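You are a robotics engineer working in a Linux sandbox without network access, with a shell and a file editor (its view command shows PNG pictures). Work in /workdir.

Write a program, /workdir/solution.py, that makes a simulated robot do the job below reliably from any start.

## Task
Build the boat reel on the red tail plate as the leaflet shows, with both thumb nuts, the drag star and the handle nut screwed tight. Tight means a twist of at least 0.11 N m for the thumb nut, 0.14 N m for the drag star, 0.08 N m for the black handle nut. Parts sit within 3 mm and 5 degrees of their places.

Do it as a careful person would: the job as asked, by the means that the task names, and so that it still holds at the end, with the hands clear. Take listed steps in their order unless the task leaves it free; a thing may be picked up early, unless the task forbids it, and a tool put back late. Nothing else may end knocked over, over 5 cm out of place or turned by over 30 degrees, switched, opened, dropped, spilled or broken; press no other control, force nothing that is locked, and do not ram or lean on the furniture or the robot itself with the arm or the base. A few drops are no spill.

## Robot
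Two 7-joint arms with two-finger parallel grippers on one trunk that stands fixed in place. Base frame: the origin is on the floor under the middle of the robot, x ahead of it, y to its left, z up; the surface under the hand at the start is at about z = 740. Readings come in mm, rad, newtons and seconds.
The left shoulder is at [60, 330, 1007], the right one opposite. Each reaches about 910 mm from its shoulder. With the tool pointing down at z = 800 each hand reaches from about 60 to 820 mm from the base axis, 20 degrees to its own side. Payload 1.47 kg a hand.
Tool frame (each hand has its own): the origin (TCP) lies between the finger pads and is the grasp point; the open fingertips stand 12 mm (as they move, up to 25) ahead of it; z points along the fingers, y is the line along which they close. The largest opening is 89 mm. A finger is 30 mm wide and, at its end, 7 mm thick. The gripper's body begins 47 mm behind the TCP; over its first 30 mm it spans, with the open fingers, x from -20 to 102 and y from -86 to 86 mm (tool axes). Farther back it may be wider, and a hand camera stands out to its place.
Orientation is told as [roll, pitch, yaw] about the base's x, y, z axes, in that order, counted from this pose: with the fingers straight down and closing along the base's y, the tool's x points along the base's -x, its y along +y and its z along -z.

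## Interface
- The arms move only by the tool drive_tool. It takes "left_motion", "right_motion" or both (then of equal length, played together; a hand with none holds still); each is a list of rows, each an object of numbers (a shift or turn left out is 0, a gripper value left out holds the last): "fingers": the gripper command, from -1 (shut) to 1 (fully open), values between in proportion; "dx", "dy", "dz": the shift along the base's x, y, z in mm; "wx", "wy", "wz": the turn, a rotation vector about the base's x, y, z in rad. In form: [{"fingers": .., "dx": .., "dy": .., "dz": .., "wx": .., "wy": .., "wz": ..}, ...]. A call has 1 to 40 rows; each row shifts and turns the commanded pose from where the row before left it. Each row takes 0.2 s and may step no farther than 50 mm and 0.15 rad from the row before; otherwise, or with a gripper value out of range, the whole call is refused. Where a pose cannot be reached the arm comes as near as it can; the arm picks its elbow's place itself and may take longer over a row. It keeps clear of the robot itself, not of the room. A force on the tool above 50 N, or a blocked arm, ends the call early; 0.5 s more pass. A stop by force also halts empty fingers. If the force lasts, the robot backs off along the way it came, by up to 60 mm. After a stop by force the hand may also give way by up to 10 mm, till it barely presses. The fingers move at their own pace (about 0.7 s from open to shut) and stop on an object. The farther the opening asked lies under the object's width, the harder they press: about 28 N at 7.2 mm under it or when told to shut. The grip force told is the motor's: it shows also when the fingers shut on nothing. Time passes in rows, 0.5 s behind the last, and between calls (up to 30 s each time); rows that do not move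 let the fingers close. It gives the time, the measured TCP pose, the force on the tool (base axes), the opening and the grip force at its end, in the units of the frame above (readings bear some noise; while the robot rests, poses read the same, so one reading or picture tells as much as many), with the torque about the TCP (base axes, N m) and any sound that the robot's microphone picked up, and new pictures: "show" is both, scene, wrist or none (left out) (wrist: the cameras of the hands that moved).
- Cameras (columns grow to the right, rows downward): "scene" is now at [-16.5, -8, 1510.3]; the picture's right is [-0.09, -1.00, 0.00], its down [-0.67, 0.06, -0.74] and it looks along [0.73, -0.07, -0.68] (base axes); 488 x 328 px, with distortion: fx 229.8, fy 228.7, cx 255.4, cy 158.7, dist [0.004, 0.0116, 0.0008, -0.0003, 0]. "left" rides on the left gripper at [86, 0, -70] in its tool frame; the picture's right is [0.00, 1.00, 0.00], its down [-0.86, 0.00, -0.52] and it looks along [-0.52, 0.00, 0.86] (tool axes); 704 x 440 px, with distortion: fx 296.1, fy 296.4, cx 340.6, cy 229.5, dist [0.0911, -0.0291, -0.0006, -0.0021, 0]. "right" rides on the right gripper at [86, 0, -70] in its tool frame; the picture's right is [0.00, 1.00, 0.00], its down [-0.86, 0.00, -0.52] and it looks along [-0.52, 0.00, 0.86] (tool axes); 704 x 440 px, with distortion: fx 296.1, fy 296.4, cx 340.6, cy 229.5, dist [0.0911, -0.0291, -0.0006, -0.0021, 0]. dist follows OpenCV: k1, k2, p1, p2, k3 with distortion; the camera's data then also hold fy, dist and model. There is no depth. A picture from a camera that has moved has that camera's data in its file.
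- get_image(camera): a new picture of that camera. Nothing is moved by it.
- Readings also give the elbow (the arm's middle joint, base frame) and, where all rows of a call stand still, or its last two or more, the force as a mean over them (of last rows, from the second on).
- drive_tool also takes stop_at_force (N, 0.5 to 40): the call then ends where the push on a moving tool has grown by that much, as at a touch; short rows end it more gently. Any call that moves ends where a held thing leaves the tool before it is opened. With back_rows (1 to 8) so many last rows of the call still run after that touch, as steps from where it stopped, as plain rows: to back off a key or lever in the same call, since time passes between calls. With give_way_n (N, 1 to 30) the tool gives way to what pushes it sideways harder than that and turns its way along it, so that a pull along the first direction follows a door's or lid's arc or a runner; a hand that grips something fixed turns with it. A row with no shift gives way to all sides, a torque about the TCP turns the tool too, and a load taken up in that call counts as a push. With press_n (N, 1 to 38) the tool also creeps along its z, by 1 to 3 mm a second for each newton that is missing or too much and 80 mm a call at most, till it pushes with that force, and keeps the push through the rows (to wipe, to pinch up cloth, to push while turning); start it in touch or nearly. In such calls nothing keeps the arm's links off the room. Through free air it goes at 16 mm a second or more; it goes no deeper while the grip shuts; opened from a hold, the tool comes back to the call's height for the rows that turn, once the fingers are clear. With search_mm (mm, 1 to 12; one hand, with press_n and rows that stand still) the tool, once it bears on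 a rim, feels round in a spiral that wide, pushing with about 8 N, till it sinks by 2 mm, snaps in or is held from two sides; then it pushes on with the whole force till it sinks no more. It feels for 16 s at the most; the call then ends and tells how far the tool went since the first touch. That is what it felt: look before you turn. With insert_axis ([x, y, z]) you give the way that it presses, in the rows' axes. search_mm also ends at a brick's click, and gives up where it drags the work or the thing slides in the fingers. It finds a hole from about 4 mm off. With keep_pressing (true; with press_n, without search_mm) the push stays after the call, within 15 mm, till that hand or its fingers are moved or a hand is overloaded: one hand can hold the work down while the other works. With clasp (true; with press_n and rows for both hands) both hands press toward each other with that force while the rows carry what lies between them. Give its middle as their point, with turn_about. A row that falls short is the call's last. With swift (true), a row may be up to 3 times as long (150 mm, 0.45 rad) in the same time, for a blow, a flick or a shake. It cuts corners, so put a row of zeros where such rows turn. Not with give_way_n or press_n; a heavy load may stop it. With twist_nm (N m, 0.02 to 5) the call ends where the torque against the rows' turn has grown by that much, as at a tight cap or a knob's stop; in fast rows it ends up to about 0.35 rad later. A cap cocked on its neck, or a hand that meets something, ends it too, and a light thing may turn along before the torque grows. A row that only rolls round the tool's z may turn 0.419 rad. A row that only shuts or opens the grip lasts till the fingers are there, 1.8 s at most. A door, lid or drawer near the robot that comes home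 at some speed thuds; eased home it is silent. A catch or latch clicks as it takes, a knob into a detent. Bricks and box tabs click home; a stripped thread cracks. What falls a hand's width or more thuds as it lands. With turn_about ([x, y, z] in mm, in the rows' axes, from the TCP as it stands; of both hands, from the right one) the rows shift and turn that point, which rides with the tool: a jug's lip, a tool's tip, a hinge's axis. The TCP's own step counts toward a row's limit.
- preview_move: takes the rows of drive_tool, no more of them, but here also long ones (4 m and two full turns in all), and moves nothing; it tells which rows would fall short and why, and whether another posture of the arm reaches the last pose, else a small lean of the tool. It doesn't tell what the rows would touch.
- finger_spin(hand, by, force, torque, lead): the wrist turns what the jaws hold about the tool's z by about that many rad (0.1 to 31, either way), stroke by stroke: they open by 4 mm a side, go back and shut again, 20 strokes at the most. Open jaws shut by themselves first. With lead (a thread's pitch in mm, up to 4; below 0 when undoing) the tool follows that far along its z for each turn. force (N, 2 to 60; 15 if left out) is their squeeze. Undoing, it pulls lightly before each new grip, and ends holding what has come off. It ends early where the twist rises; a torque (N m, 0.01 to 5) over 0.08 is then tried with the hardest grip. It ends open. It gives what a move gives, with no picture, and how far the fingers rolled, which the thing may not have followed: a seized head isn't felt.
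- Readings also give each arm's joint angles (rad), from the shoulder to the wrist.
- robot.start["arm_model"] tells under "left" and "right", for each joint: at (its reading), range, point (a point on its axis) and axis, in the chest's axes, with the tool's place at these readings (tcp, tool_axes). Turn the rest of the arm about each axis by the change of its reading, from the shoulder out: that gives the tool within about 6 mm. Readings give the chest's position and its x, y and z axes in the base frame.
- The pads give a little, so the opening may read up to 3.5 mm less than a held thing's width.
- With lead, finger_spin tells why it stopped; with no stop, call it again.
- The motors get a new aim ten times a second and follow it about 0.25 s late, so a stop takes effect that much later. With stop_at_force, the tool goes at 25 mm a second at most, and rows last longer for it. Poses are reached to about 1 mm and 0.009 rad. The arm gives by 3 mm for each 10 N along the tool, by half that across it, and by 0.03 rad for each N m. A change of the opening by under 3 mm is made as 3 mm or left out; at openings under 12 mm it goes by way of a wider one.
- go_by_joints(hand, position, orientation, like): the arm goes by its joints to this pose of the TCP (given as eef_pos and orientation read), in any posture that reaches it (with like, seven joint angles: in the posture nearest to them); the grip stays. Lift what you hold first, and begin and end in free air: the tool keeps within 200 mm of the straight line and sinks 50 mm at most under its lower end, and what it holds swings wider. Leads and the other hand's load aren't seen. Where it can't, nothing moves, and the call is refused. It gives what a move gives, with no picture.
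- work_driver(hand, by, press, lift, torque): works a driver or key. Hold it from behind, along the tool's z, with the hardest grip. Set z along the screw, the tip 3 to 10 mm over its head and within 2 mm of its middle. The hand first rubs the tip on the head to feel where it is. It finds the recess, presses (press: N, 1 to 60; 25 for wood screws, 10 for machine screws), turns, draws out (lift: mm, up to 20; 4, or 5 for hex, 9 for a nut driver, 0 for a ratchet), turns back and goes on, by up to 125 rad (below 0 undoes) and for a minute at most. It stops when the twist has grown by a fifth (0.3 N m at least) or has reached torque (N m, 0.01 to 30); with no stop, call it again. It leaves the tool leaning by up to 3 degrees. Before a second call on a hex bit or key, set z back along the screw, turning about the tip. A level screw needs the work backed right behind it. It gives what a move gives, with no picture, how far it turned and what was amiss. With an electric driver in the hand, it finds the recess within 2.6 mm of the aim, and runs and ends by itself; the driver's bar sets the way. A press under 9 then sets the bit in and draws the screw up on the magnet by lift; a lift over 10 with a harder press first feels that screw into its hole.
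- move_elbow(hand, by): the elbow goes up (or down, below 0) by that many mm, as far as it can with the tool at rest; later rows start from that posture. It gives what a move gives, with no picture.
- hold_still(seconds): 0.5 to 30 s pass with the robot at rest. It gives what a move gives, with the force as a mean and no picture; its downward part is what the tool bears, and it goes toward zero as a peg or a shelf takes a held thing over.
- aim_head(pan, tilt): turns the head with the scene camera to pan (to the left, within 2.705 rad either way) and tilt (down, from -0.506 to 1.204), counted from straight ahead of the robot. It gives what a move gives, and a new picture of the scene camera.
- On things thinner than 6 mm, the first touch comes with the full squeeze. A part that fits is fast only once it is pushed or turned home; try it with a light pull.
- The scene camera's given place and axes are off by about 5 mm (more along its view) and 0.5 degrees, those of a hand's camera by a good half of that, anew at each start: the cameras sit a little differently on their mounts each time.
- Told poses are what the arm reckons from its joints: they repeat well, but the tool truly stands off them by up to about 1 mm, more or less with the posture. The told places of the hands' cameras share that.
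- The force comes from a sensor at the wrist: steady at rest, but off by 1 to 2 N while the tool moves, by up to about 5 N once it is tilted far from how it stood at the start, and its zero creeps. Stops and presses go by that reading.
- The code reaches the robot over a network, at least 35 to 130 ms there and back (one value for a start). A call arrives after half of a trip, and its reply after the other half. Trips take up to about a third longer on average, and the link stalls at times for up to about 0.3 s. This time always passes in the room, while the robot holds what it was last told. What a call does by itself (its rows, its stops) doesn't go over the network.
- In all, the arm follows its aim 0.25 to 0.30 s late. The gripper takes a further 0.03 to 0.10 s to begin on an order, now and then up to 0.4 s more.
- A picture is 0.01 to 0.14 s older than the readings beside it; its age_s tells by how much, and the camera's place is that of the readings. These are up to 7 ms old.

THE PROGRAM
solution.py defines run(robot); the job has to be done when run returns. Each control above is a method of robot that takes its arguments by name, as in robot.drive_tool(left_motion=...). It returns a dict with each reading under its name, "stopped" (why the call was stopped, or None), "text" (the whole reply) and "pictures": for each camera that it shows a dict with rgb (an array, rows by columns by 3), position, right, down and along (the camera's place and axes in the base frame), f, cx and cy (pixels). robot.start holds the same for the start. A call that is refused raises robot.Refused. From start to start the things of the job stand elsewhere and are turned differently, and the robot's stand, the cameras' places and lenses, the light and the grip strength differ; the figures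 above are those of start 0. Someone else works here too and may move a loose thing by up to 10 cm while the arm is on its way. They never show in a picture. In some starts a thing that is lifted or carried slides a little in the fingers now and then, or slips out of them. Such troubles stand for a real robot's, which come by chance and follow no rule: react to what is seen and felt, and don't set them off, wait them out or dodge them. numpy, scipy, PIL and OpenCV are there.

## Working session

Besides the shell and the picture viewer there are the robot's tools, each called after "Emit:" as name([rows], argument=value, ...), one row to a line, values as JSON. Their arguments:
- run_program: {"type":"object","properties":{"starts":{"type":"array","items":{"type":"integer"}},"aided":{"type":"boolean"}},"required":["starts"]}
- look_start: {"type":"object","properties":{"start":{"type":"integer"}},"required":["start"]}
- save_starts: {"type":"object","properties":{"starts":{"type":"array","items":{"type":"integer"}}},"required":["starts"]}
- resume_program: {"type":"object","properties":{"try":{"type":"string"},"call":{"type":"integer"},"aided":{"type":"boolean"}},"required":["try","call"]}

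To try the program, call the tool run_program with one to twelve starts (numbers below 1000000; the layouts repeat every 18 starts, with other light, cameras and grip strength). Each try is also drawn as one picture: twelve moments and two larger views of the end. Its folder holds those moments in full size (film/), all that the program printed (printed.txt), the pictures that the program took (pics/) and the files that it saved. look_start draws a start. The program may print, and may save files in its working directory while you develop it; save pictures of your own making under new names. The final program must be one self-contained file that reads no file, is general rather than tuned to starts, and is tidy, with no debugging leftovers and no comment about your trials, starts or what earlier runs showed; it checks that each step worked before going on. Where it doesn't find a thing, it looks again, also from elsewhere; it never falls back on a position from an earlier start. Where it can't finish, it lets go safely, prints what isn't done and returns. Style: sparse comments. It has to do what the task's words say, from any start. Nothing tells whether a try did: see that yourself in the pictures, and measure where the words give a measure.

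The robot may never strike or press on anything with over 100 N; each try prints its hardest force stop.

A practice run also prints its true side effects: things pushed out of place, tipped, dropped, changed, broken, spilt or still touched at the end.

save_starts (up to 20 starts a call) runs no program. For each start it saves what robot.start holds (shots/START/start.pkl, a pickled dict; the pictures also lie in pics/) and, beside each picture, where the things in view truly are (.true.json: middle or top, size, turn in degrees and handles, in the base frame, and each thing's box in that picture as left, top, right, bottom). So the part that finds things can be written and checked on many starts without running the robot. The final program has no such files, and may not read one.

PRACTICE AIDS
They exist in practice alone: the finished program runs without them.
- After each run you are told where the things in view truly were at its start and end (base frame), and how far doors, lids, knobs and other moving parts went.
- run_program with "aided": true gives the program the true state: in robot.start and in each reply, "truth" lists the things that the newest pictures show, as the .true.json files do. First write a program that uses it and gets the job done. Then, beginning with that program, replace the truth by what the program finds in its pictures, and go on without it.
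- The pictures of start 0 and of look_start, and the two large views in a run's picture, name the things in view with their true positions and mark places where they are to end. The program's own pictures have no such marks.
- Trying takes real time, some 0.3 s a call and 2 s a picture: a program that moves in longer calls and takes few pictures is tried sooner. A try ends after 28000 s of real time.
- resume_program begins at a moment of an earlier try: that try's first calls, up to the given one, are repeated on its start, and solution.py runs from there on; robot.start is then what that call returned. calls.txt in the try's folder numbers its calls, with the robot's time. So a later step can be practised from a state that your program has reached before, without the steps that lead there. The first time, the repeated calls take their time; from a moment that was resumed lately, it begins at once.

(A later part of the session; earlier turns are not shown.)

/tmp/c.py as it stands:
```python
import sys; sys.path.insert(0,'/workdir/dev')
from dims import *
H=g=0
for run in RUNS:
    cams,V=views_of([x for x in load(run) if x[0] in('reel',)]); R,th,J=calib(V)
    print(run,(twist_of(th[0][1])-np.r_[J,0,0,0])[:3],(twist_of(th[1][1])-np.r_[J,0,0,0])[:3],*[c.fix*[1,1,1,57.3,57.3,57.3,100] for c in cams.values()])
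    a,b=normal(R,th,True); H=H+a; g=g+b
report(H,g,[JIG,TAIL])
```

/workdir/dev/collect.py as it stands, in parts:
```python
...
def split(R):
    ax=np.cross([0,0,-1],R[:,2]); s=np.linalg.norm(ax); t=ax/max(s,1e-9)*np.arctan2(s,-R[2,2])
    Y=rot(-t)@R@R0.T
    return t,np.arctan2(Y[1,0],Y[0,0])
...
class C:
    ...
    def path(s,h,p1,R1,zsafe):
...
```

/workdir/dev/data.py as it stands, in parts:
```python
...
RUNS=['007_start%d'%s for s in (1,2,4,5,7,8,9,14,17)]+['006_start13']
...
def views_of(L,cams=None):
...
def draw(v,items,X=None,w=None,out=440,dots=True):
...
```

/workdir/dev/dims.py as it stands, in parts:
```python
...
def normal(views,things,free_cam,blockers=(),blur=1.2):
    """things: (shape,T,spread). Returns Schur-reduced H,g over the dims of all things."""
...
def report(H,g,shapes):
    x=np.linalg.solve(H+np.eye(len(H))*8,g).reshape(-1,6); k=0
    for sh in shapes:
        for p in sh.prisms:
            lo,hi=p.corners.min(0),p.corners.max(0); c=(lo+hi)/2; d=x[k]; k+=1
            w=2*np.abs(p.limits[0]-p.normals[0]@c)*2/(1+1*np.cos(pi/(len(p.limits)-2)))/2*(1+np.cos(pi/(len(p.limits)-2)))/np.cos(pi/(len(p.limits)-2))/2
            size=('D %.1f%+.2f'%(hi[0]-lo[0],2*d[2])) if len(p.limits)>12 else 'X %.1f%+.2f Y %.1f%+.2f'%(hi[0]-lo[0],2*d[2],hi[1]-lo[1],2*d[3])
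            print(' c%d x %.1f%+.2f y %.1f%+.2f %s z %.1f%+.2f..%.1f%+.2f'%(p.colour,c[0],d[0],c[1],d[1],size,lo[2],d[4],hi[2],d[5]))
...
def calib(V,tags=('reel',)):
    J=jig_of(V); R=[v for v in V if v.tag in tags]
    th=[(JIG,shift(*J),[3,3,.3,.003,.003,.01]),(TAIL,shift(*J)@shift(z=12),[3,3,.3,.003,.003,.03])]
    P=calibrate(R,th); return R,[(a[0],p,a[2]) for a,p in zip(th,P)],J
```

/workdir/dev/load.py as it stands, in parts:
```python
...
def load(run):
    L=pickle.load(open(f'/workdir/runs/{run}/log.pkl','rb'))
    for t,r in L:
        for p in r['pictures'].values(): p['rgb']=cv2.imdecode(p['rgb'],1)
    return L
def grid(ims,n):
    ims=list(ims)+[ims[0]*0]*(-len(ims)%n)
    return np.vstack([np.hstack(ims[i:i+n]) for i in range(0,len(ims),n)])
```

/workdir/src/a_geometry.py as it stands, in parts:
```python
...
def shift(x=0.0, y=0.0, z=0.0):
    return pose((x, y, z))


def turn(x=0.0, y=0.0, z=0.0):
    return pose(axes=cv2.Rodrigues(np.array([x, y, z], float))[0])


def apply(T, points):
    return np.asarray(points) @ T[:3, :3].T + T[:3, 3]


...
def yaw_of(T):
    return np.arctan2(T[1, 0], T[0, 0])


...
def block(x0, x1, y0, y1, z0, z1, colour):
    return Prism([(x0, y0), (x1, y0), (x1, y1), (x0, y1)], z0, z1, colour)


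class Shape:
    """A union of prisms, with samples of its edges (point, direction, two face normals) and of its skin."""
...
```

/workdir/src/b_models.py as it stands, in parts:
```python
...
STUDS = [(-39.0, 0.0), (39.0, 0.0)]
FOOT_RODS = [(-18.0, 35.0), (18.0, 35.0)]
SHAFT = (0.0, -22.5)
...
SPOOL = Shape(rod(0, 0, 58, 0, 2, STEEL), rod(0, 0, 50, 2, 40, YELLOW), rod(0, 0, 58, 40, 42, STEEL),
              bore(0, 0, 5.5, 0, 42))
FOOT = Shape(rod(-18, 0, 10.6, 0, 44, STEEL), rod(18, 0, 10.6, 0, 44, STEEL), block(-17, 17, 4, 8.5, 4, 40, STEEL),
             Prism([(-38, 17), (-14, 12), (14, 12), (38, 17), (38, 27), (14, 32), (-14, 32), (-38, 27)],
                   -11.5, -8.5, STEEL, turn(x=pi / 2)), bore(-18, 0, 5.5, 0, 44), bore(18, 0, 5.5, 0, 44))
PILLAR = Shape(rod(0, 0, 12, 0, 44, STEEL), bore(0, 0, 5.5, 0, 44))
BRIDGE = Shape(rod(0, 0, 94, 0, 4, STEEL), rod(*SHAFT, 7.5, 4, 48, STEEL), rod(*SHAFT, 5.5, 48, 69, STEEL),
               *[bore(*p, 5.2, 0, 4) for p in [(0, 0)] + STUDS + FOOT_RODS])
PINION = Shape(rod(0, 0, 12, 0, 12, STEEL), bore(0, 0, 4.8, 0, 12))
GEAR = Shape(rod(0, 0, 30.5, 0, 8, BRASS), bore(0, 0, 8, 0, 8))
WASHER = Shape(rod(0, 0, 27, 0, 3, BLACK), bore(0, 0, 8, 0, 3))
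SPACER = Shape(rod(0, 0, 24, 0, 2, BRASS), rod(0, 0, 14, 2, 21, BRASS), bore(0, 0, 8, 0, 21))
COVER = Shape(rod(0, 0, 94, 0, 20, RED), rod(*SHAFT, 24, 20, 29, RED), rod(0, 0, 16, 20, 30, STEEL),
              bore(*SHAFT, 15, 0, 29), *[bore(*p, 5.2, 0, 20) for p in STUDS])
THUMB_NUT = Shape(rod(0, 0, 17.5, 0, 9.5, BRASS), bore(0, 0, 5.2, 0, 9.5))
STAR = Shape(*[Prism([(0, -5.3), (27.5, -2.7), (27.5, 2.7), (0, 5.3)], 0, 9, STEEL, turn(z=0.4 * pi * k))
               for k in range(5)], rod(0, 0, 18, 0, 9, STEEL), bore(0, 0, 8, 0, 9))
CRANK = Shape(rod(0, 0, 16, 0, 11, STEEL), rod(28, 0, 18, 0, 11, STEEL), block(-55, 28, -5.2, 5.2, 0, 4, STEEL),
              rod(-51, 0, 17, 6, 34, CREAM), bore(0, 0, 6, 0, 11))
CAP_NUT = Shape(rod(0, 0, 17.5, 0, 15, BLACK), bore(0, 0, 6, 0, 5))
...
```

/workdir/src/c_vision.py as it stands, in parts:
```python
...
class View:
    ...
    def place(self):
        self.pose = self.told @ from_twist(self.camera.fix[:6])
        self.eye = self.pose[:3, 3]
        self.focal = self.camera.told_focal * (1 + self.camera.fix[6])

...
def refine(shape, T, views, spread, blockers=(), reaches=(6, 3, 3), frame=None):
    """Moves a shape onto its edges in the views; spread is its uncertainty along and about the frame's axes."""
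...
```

```bash
cd /workdir; python - <<'E'
s=open('src/b_models.py').read()
a=s.index('JIG = '); b=s.index('SPOOL = ')
s=s[:a]+'''JIG = Shape(block(-69.7, 69.7, -69.7, 69.7, 0.5, 11.4, SLATE),
            *[rod(s * x, y, 9.3, 11.4, 22.7, CREAM) for x, y in [(37.2, 37.4), (45.4, -26.1), (11.6, -54.8)]
              for s in (-1, 1)])
TAIL = Shape(rod(0, 0, 94, 2, 13.6, RED), block(-5.9, 5.9, -58.8, -46, 2, 9, STEEL),
             rod(0, -40.3, 11.4, 13.6, 57.6, STEEL), rod(0, 0, 4.3, 13.6, 75.6, STEEL),
             *[rod(*p, 4.5, 13.6, 89.4, STEEL) for p in STUDS], *[rod(*p, 4.3, 13.6, 65, STEEL) for p in FOOT_RODS])
'''+s[b:]
s=s.replace('(-18.0, 35.0), (18.0, 35.0)','(-18.0, 34.8), (18.0, 34.8)')
open('src/b_models.py','w').write(s)
E
python /tmp/c.py | tail -18
cat >> dev/dims.py <<'E'
NAMES={'yellow spool':SPOOL,'reel foot':FOOT,'frame pillar':PILLAR,'bridge plate':BRIDGE,'steel pinion':PINION,'brass main gear':GEAR,'black drag washer':WASHER,'brass spacer':SPACER,'red side cover':COVER,'thumb nut':THUMB_NUT,'drag star':STAR,'crank handle':CRANK,'black handle nut':CAP_NUT}
def true_pose(t):
    sh=NAMES[t['name']]; y=np.radians(t['yaw']+(0 if sh is STAR else 90)); T=turn(z=y); c=np.array(t['centre'])-apply(T,sh.centre); c[2]=t['foot_top_z'][0]
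    return shift(*c)@T
def cases(V):
    for tag in dict.fromkeys(v.tag for v in V if '@' in v.tag):
        W=[v for v in V if v.tag==tag]; n,c=tag.split('@'); c=np.array(eval(c))
        ts=[[t for t in v.truth if t['name']==n and norm(t['centre']-c)<2] for v in W]
        if all(ts) and len({t[0]['yaw'] for t in ts})==1: yield n,ts[0][0],W
E
cat > /tmp/d.py <<'E'
import sys; sys.path.insert(0,'/workdir/dev')
from dims import *
A={}; E={}; ims={}
for run in RUNS:
    cams,V=views_of([x for x in load(run) if x[0]=='reel' or '@' in x[0]]); calib(V)
    for v in V: v.place()
    for n,t,W in cases(V):
        if t['tilt']: continue
        sh=NAMES[n]; T0=true_pose(t); sp=[2,2,0.2,.002,.002,.05]; T=refine(sh,T0,W,sp)
        E.setdefault(n,[]).append(np.r_[(inv(T0)@T)[:3,3],np.degrees(yaw_of(inv(T0)@T))])
        a,b=normal(W,[(sh,T,sp)],False); A[n]=[A.get(n,[0,0])[0]+a,A.get(n,[0,0])[1]+b]
        if len(ims.setdefault(n,[]))<2: ims[n].append(draw(W[len(ims[n])%len(W)],[(sh,T)],apply(T,sh.centre),sh.radius*1.05,380))
for n in A:
    if len(sys.argv)>1 and not any(k in n for k in sys.argv[1:]): continue
    print(n,len(E[n]),np.mean(E[n],0),np.std(E[n],0)); report(*A[n],[NAMES[n]])
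cv2.imwrite('/workdir/v/a.png',grid([i for n in ims if any(k in n for k in('foot','bridge','cover','star','crank','spool')) for i in ims[n]],4))
cv2.imwrite('/workdir/v/b.png',grid([i for n in ims if not any(k in n for k in('foot','bridge','cover','star','crank','spool')) for i in ims[n]],4))
E
python /tmp/d.py
```

```text
007_start14 [-0.84  0.91 -0.09] [-0.78  0.98 12.11] [-2.17 -2.81 -0.58 -0.22 -0.15  0.39 -0.01] [-1.28 -0.25  1.78 -0.44 -0.05  0.29  0.17]
007_start17 [0.62 0.64 0.02] [ 0.63  0.71 12.12] [ 0.64  0.02  3.26 -0.1   0.02  0.31 -0.17] [-2.24 -3.01  1.79  0.14  0.1   0.07  0.44]
006_start13 [-0.02  0.3  -0.04] [ 0.03  0.52 12.13] [ 0.33 -2.76 -1.04 -0.21 -0.31 -0.03  0.43] [ 1.12 -1.86 -0.26 -0.14 -0.22  0.78 -0.36]
 c6 x 0.0+0.13 y 0.0+0.06 X 139.4-0.09 Y 139.4-0.26 z 0.5+0.33..11.4-0.21
 c5 x -37.2-0.05 y 37.4-0.11 D 9.4-0.06 z 11.4+0.00..22.7+0.08
 c5 x 37.2-0.02 y 37.4-0.20 D 9.4+0.10 z 11.4+0.00..22.7+0.13
 c5 x -45.4-0.10 y -26.1-0.03 D 9.4+0.07 z 11.4-0.00..22.7+0.03
 c5 x 45.4+0.08 y -26.1-0.11 D 9.4-0.05 z 11.4+0.00..22.7+0.22
 c5 x -11.6-0.01 y -54.8+0.21 D 9.4+0.08 z 11.4-0.00..22.7+0.03
 c5 x 11.6-0.09 y -54.8+0.17 D 9.4-0.06 z 11.4+0.00..22.7+0.12
 c3 x 0.0+0.00 y 0.0-0.01 D 94.1+0.04 z 2.0+0.41..13.6-0.26
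 c0 x 0.0+0.00 y -52.4+0.09 X 11.8-0.23 Y 12.8-0.19 z 2.0-0.06..9.0+0.15
 c0 x 0.0+0.05 y -40.3+0.40 D 11.5-0.39 z 13.6-0.00..57.6-0.04
 c0 x 0.0-0.00 y 0.0-0.06 D 4.3-0.08 z 13.6+0.00..75.6-0.09
 c0 x -39.0-0.04 y 0.0-0.06 D 4.5-0.01 z 13.6-0.00..89.4-0.19
 c0 x 39.0+0.04 y 0.0-0.07 D 4.5-0.03 z 13.6-0.00..89.4-0.23
 c0 x -18.0-0.05 y 34.8-0.17 D 4.3-0.09 z 13.6+0.00..65.0+0.23
 c0 x 18.0-0.01 y 34.8-0.14 D 4.3-0.00 z 13.6-0.00..65.0+0.25
brass main gear 9 [ 0.22 -0.56  0.08  0.04] [0.61 1.31 0.08 0.36]
 c1 x 0.0+0.03 y 0.0-0.00 D 30.6+0.79 z 0.0+0.43..8.0+0.30
 c9 x 0.0-0.05 y -0.0+0.05 D 8.1-0.01 z -0.1+0.00..8.1-0.11
frame pillar 20 [ 0.03 -0.22 -0.23 -0.05] [0.54 0.44 0.14 0.35]
 c0 x 0.0-0.00 y 0.0+0.01 D 12.1-0.17 z 0.0+0.13..44.0-0.53
 c9 x 0.0+0.02 y 0.0+0.00 D 5.6-0.47 z -0.1+0.00..44.0-0.12
yellow spool 9 [ 0.14  0.11  0.01 -0.07] [0.52 0.38 0.19 0.38]
 c0 x 0.0-0.03 y 0.0-0.02 D 58.1+0.44 z 0.0+1.22..2.0-0.45
 c4 x 0.0+0.03 y 0.0+0.08 D 50.1+0.64 z 2.0+0.00..40.0+0.00
 c0 x 0.0-0.00 y 0.0-0.03 D 58.1+0.58 z 40.0+1.06..42.0-0.22
 c9 x 0.0+0.01 y 0.0+0.01 D 5.6+0.16 z -0.1+0.00..42.0-0.95
bridge plate 10 [-0.    0.15 -0.3   0.09] [0.44 0.43 0.17 0.29]
 c0 x 0.0+0.06 y 0.0+0.21 D 94.1-0.13 z 0.0+1.62..4.0-0.63
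 c0 x 0.0+0.01 y -22.5-0.51 D 7.6-0.02 z 4.0+0.00..48.0-0.14
 c0 x 0.0-0.02 y -22.5-0.35 D 5.6-0.18 z 48.0-0.00..69.0-0.15
 c9 x 0.0-0.07 y 0.0+0.20 D 5.3-0.61 z -0.1+0.00..4.0+0.09
 c9 x -39.0-0.07 y 0.0+0.25 D 5.3-0.35 z -0.1+0.00..4.0+0.07
 c9 x 39.0+0.05 y 0.0+0.14 D 5.3-0.52 z -0.1+0.00..4.0+0.15
 c9 x -18.0-0.04 y 34.8+0.05 D 5.3-0.48 z -0.1+0.00..4.0+0.01
 c9 x 18.0+0.03 y 34.8-0.01 D 5.3-0.53 z -0.1+0.00..4.0+0.07
black drag washer 10 [ 0.35  0.37 -0.36 -0.13] [0.78 0.77 0.14 0.09]
 c2 x 0.0-0.04 y 0.0+0.03 D 27.1+0.11 z 0.0+0.78..3.0-0.83
 c9 x 0.0-0.02 y -0.0-0.02 D 8.1-0.10 z -0.1+0.00..3.0-0.09
red side cover 8 [-0.    0.01 -0.48  0.07] [0.44 0.97 0.14 0.3 ]
 c3 x 0.0+0.01 y 0.0+0.13 D 94.1-0.38 z 0.0+0.05..20.0-0.04
 c3 x 0.0-0.04 y -22.5-0.29 D 24.1+0.31 z 20.0-0.00..29.0-0.44
 c0 x 0.0+0.05 y 0.0+0.24 D 16.1+0.02 z 20.0-0.00..30.0-0.02
 c9 x 0.0-0.00 y -22.5-0.61 D 15.1-0.07 z -0.1+0.00..29.1-0.22
 c9 x -39.0-0.21 y 0.0+0.19 D 5.3-0.34 z -0.1+0.00..20.1+0.36
 c9 x 39.0+0.21 y 0.0+0.29 D 5.3-0.51 z -0.1+0.00..20.1+0.12
thumb nut 18 [-0.52 -0.49 -0.03  0.01] [0.61 0.91 0.13 0.17]
 c1 x 0.0-0.02 y 0.0-0.00 D 17.6+0.10 z 0.0+0.50..9.5-0.18
 c9 x 0.0+0.01 y 0.0+0.01 D 5.3-0.36 z -0.1+0.00..9.6-0.14
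drag star 8 [-0.31 -0.67 -0.23 -0.26] [0.77 0.89 0.25 0.36]
 c0 x 13.8+0.12 y 0.0+0.02 X 27.5-0.25 Y 10.6+0.30 z 0.0+0.69..9.0-0.36
 c0 x 3.0-0.12 y 12.7-0.11 X 16.1+0.43 Y 28.6+0.27 z 0.0+0.59..9.0-0.40
 c0 x -10.4+0.09 y 7.0-0.08 X 27.0+0.31 Y 22.6+0.47 z 0.0+0.57..9.0-0.44
 c0 x -10.4+0.06 y -7.0+0.11 X 27.0+0.29 Y 22.6+0.34 z 0.0+0.31..9.0-0.34
 c0 x 3.0-0.09 y -12.7+0.04 X 16.1+0.53 Y 28.6-0.05 z 0.0+0.63..9.0-0.39
 c0 x 0.0-0.07 y 0.0+0.03 D 18.1+0.74 z 0.0+0.25..9.0-0.13
 c9 x 0.0+0.03 y -0.0-0.01 D 8.1+0.09 z -0.1+0.00..9.1-0.03
black handle nut 7 [-0.08 -0.83 -0.01  0.02] [0.71 0.69 0.04 0.2 ]
 c2 x 0.0+0.00 y 0.0-0.00 D 17.6-0.09 z 0.0-0.14..15.0-0.37
 c9 x 0.0+0.00 y 0.0+0.00 D 6.1+0.00 z -0.1+0.00..5.0+0.00
crank handle 9 [-0.01  0.26 -0.01  0.06] [0.62 0.94 0.14 0.28]
 c0 x 0.0-0.26 y 0.0+0.00 D 16.1-0.20 z 0.0-0.03..11.0-1.00
 c0 x 28.0+0.33 y 0.0+0.06 D 18.1-0.44 z 0.0-0.39..11.0-0.05
 c0 x -13.5-0.00 y 0.0-0.06 X 83.0+0.00 Y 10.4+0.29 z 0.0+0.65..4.0+0.79
 c5 x -51.0+0.20 y 0.0-0.08 D 17.1-0.05 z 6.0+0.11..34.0-0.64
 c9 x 0.0-0.41 y 0.0+0.08 D 6.1-0.03 z -0.1+0.00..11.1-0.61
brass spacer 7 [-0.08 -0.05 -0.06 -0.09] [0.43 0.9  0.13 0.1 ]
 c1 x 0.0-0.02 y 0.0-0.03 D 24.1+0.18 z 0.0+0.69..2.0-0.03
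 c1 x 0.0+0.01 y 0.0+0.00 D 14.1+0.16 z 2.0+0.00..21.0-0.27
 c9 x 0.0+0.01 y -0.0+0.03 D 8.1-0.08 z -0.1+0.00..21.1-0.09
steel pinion 9 [ 0.31  0.13 -0.01  0.03] [0.44 0.75 0.07 0.09]
 c0 x 0.0+0.01 y 0.0-0.01 D 12.1+0.53 z 0.0+0.03..12.0+0.04
 c9 x 0.0-0.02 y 0.0+0.01 D 4.8-0.06 z -0.1+0.00..12.1+0.00
reel foot 6 [-0.2   0.1  -0.55  0.04] [0.65 0.41 0.14 0.22]
 c0 x -18.0-0.06 y -0.0+0.09 D 10.7+0.15 z 0.0+0.29..44.0-0.31
 c0 x 18.0+0.03 y -0.0+0.03 D 10.7+0.07 z 0.0+0.18..44.0-0.19
 c0 x 0.0-0.00 y 6.2-0.18 X 34.0+0.75 Y 4.5-0.74 z 4.0+0.25..40.0-0.29
 c0 x 0.0-0.02 y 10.0-0.18 X 76.0-0.56 Y 3.0+0.20 z 12.0+0.93..32.0-0.93
 c9 x -18.0-0.06 y 0.0+0.14 D 5.6-0.41 z -0.1+0.00..44.0+0.06
 c9 x 18.0+0.11 y 0.0+0.12 D 5.6-0.41 z -0.1+0.00..44.0+0.10
```

View /workdir/v/a.png

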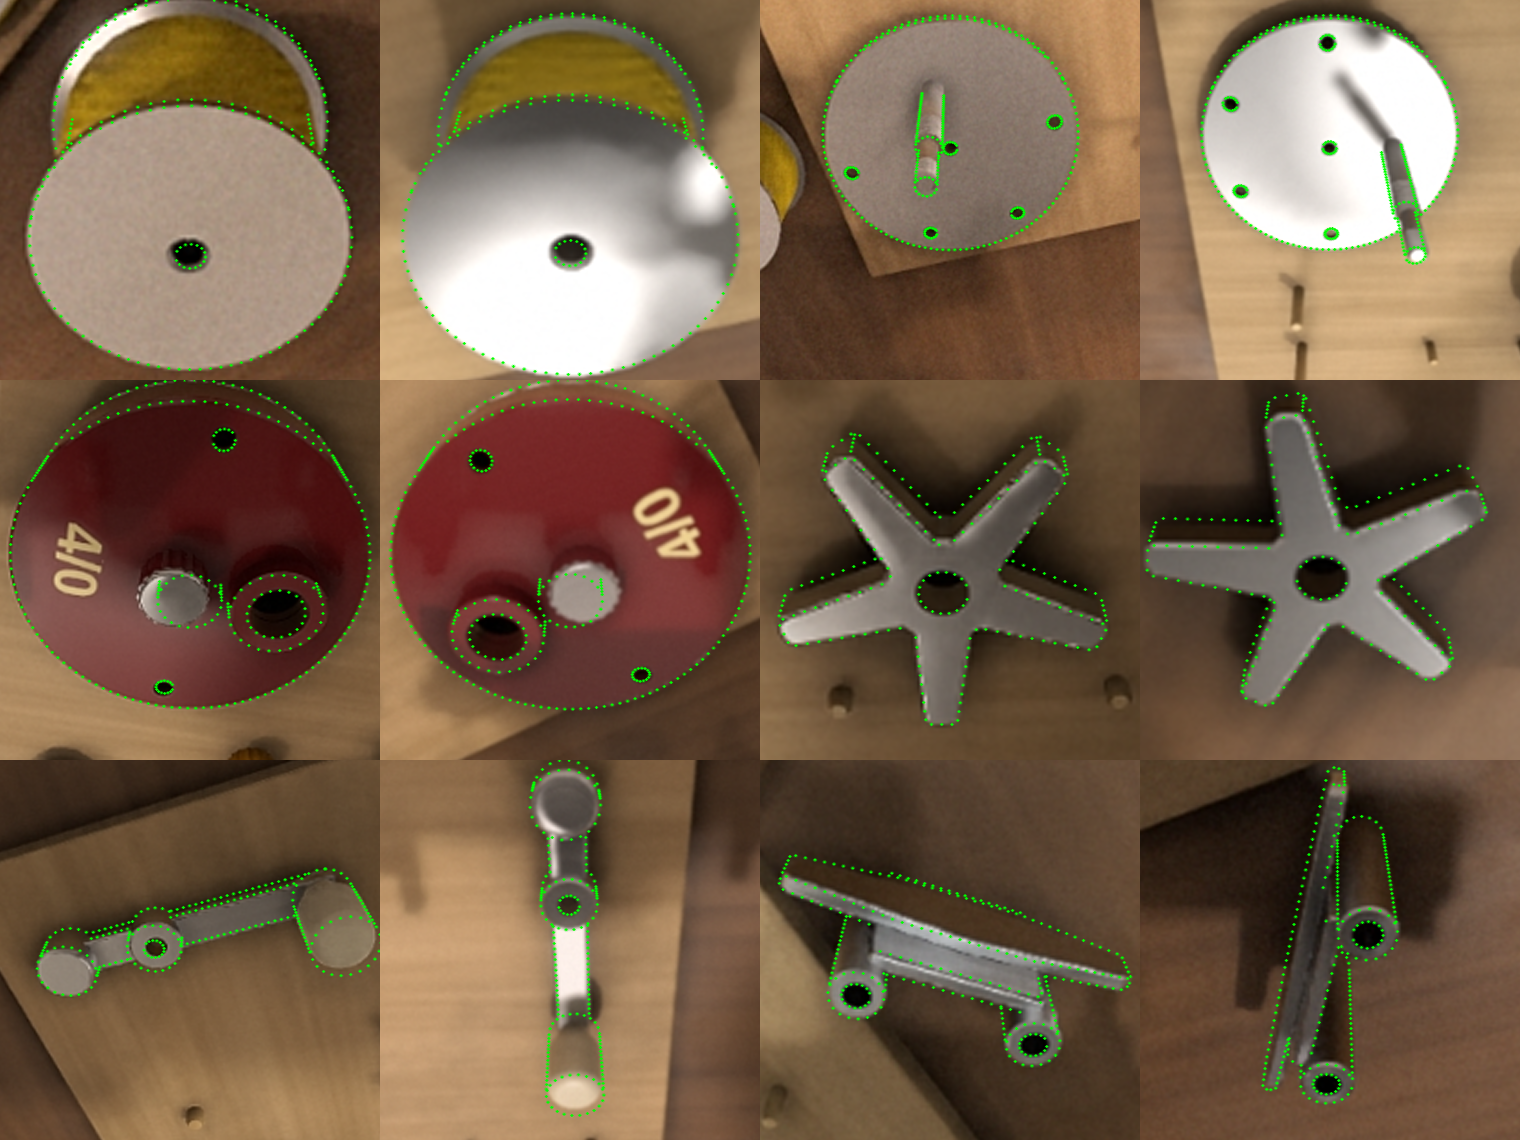

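```bash
cd /workdir; ls; ls src dev; wc -l src/* dev/*.py
```

```text
alltrue.txt
dev
pics
runs
shots
solution.py
src
start0
v
dev:
__pycache__
a1.py
build.py
cam0.py
collect.py
data.py
dims.py
lg.sh
load.py
p2.txt
phys.py
rec.py
side.py
sol.py
up.py
xp.py

src:
a_geometry.py
b_models.py
c_vision.py
  171 src/a_geometry.py
   34 src/b_models.py
  169 src/c_vision.py
   27 dev/a1.py
    5 dev/build.py
   13 dev/cam0.py
  106 dev/collect.py
   30 dev/data.py
   52 dev/dims.py
    9 dev/load.py
  113 dev/phys.py
   31 dev/rec.py
   13 dev/side.py
  376 dev/sol.py
    7 dev/up.py
   34 dev/xp.py
 1190 total
```

```bash
cd /workdir; cat src/a_geometry.py src/b_models.py
```

```text
"""Builds the boat reel on its tail plate with two arms, guided by the hand cameras and by touch."""
import itertools

import cv2
import numpy as np
from numpy import pi
from numpy.linalg import inv, norm
from scipy import ndimage
from scipy.spatial.transform import Rotation

TABLE = 740.0
BOARD = 12.0
UP = np.array([0.0, 0.0, 1.0])


# ---------------------------------------------------------------- poses

def pose(place=(0, 0, 0), axes=np.eye(3)):
    T = np.eye(4)
    T[:3, :3], T[:3, 3] = axes, place
    return T


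def shift(x=0.0, y=0.0, z=0.0):
    return pose((x, y, z))


def turn(x=0.0, y=0.0, z=0.0):
    return pose(axes=cv2.Rodrigues(np.array([x, y, z], float))[0])


def apply(T, points):
    return np.asarray(points) @ T[:3, :3].T + T[:3, 3]


def turn_of(T):
    return Rotation.from_matrix(T[:3, :3]).as_rotvec()


def twist_of(T):
    return np.r_[T[:3, 3], turn_of(T)]


def from_twist(twist):
    return shift(*twist[:3]) @ turn(*twist[3:])


def about(point, T):
    return shift(*point) @ T @ shift(*-np.asarray(point))


def yaw_of(T):
    return np.arctan2(T[1, 0], T[0, 0])


def tilt_of(T):
    return np.arccos(np.clip(T[2, 2], -1, 1))


def wrap(angle):
    return (angle + pi) % (2 * pi) - pi


def unit(v):
    return v / np.maximum(norm(v, axis=-1, keepdims=True), 1e-9)


# ---------------------------------------------------------------- shapes

STEEL, BRASS, BLACK, RED, YELLOW, CREAM, SLATE, PINE, WALNUT, HOLE = range(10)


class Prism:
    """A convex outline (anticlockwise) drawn out from z0 to z1."""

    def __init__(self, outline, z0, z1, colour, T=np.eye(4)):
        a = np.array(outline, float)
        b = np.roll(a, -1, 0)
        n = len(a)
        along = np.c_[unit(b - a), np.zeros(n)]
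        out = np.cross(along, UP)
        heights = np.linspace(z0, z1, int((z1 - z0) / 2) + 3)[1:-1]
        edges, skin = [], []
        for i in range(n):
            length = norm(b[i] - a[i])
            count = max(1, round(length / 2))
            for u in (np.arange(count) + 0.5) / count:
                x, y = a[i] + u * (b[i] - a[i])
                edges += [[(x, y, z0), along[i], out[i], -UP], [(x, y, z1), along[i], out[i], UP]]
                skin += [[x, y, z, *out[i], length / count * (z1 - z0) / len(heights)] for z in heights]
            edges += [[(*a[i], z), UP, out[i - 1], out[i]] for z in heights]
        step = np.clip(np.ptp(a, axis=0).min() / 6, 1, 3)
        grid = np.mgrid[a[:, 0].min() + step / 2:a[:, 0].max():step, a[:, 1].min() + step / 2:a[:, 1].max():step]
        grid = grid.reshape(2, -1).T
        limits = (out[:, :2] * a).sum(1)
        for x, y in grid[(grid @ out[:, :2].T < limits).all(1)]:
            skin += [[x, y, z0, 0, 0, -1, step ** 2], [x, y, z1, 0, 0, 1, step ** 2]]
        R = T[:3, :3]
        skin = np.array(skin)
        self.colour = colour
        self.corners = apply(T, np.r_[np.c_[a, np.full(n, z0)], np.c_[a, np.full(n, z1)]])
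        self.normals = np.r_[out, [UP, -UP]] @ R.T
        self.limits = np.r_[limits, z1, -z0] + self.normals @ T[:3, 3]
        self.edges = np.array(edges) @ R.T
        self.edges[:, 0] += T[:3, 3]
        self.skin = np.c_[apply(T, skin[:, :3]), skin[:, 3:6] @ R.T, skin[:, 6]]

    def holds(self, points):
        return (points @ self.normals.T < self.limits).all(1)


def rod(x, y, diameter, z0, z1, colour):
    n = 2 * int(7 + diameter / 4)
    angles = np.arange(n) * 2 * pi / n
    radius = diameter / (1 + np.cos(pi / n))
    return Prism(np.c_[x + radius * np.cos(angles), y + radius * np.sin(angles)], z0, z1, colour)


def bore(x, y, diameter, z0, z1):
    return rod(x, y, diameter, z0 - 0.05, z1 + 0.05, HOLE)


def block(x0, x1, y0, y1, z0, z1, colour):
    return Prism([(x0, y0), (x1, y0), (x1, y1), (x0, y1)], z0, z1, colour)


class Shape:
    """A union of prisms, with samples of its edges (point, direction, two face normals) and of its skin."""

    def __init__(self, *prisms):
        self.prisms = prisms
        self.normals = np.concatenate([p.normals for p in prisms]).astype(np.float32)
        self.limits = np.concatenate([p.limits for p in prisms]).astype(np.float32)
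        self.firsts = np.cumsum([0] + [len(p.limits) for p in prisms[:-1]])
        self.colours = np.array([p.colour for p in prisms])
        self.corners = np.concatenate([p.corners for p in prisms if p.colour != HOLE])
        self.centre = (self.corners.min(0) + self.corners.max(0)) / 2
        self.radius = norm(self.corners - self.centre, axis=1).max()
        edges, skin, owners = [], [], []
        for i, p in enumerate(prisms):
            e, s = p.edges, p.skin
            across = 0.2 * (e[:, 2] - e[:, 3])
            for q in prisms:
                if q is not p:
                    buried = q.holds(e[:, 0] + 0.02 * (e[:, 2] + e[:, 3]))
                    if q.colour == p.colour:
                        buried |= q.holds(e[:, 0] + across) | q.holds(e[:, 0] - across)
                    e, across = e[~buried], across[~buried]
                    s = s[~q.holds(s[:, :3] + (0.02 if prisms.index(q) > i else -0.02) * s[:, 3:6])]
            edges.append(e)
            owners.append(np.full(len(e), i))
            skin.append(np.c_[s, np.full(len(s), p.colour)])
        mix = np.random.default_rng(0).permutation
        order = mix(sum(map(len, edges)))
        self.edges, self.owners = np.concatenate(edges)[order], np.concatenate(owners)[order]
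        self.skin = mix(np.concatenate(skin))
        self.points = np.r_[self.skin[:, :3], self.edges[:, 0]]

    def cast(self, T, eye, rays):
        """Where each ray (as a share of its length) first meets the shape, and the colour there."""
        depth, colour = np.full(len(rays), np.inf), np.full(len(rays), -1)
        eye, rays = apply(inv(T), eye), rays @ T[:3, :3]
        near = norm(np.cross(unit(rays), self.centre - eye), axis=1) < self.radius
        if near.any():
            rate = self.normals @ rays[near].T.astype(np.float32) + np.float32(1e-9)
            t = (self.limits - self.normals @ eye.astype(np.float32))[:, None] / rate
            enter = np.maximum.reduceat(np.where(rate < 0, t, -np.inf), self.firsts)
            leave = np.minimum.reduceat(np.where(rate > 0, t, np.inf), self.firsts)
            enter[(enter > leave) | (enter < 0)] = np.inf
            depth[near], colour[near] = enter.min(0), self.colours[enter.argmin(0)]
        return depth, np.where(np.isinf(depth), -1, colour)

# ---------------------------------------------------------------- the kit, in mm, each part as it sits in the reel

STUDS = [(-39.0, 0.0), (39.0, 0.0)]
FOOT_RODS = [(-18.0, 34.8), (18.0, 34.8)]
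SHAFT = (0.0, -22.5)

JIG = Shape(block(-69.7, 69.7, -69.7, 69.7, 0.5, 11.4, SLATE),
            *[rod(s * x, y, 9.3, 11.4, 22.7, CREAM) for x, y in [(37.2, 37.4), (45.4, -26.1), (11.6, -54.8)]
              for s in (-1, 1)])
TAIL = Shape(rod(0, 0, 94, 2, 13.6, RED), block(-5.9, 5.9, -58.8, -46, 2, 9, STEEL),
             rod(0, -40.3, 11.4, 13.6, 57.6, STEEL), rod(0, 0, 4.3, 13.6, 75.6, STEEL),
             *[rod(*p, 4.5, 13.6, 89.4, STEEL) for p in STUDS], *[rod(*p, 4.3, 13.6, 65, STEEL) for p in FOOT_RODS])
SPOOL = Shape(rod(0, 0, 58, 0, 2, STEEL), rod(0, 0, 50, 2, 40, YELLOW), rod(0, 0, 58, 40, 42, STEEL),
              bore(0, 0, 5.5, 0, 42))
FOOT = Shape(rod(-18, 0, 10.6, 0, 44, STEEL), rod(18, 0, 10.6, 0, 44, STEEL), block(-17, 17, 4, 8.5, 4, 40, STEEL),
             Prism([(-38, 17), (-14, 12), (14, 12), (38, 17), (38, 27), (14, 32), (-14, 32), (-38, 27)],
                   -11.5, -8.5, STEEL, turn(x=pi / 2)), bore(-18, 0, 5.5, 0, 44), bore(18, 0, 5.5, 0, 44))
PILLAR = Shape(rod(0, 0, 12, 0, 44, STEEL), bore(0, 0, 5.5, 0, 44))
BRIDGE = Shape(rod(0, 0, 94, 0, 4, STEEL), rod(*SHAFT, 7.5, 4, 48, STEEL), rod(*SHAFT, 5.5, 48, 69, STEEL),
               *[bore(*p, 5.2, 0, 4) for p in [(0, 0)] + STUDS + FOOT_RODS])
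PINION = Shape(rod(0, 0, 12, 0, 12, STEEL), bore(0, 0, 4.8, 0, 12))
GEAR = Shape(rod(0, 0, 30.5, 0, 8, BRASS), bore(0, 0, 8, 0, 8))
WASHER = Shape(rod(0, 0, 27, 0, 3, BLACK), bore(0, 0, 8, 0, 3))
SPACER = Shape(rod(0, 0, 24, 0, 2, BRASS), rod(0, 0, 14, 2, 21, BRASS), bore(0, 0, 8, 0, 21))
COVER = Shape(rod(0, 0, 94, 0, 20, RED), rod(*SHAFT, 24, 20, 29, RED), rod(0, 0, 16, 20, 30, STEEL),
              bore(*SHAFT, 15, 0, 29), *[bore(*p, 5.2, 0, 20) for p in STUDS])
THUMB_NUT = Shape(rod(0, 0, 17.5, 0, 9.5, BRASS), bore(0, 0, 5.2, 0, 9.5))
STAR = Shape(*[Prism([(0, -5.3), (27.5, -2.7), (27.5, 2.7), (0, 5.3)], 0, 9, STEEL, turn(z=0.4 * pi * k))
               for k in range(5)], rod(0, 0, 18, 0, 9, STEEL), bore(0, 0, 8, 0, 9))
CRANK = Shape(rod(0, 0, 16, 0, 11, STEEL), rod(28, 0, 18, 0, 11, STEEL), block(-55, 28, -5.2, 5.2, 0, 4, STEEL),
              rod(-51, 0, 17, 6, 34, CREAM), bore(0, 0, 6, 0, 11))
CAP_NUT = Shape(rod(0, 0, 17.5, 0, 15, BLACK), bore(0, 0, 6, 0, 5))
PLANK = Shape(block(-100, 100, -135, 135, 0, BOARD, PINE))
```

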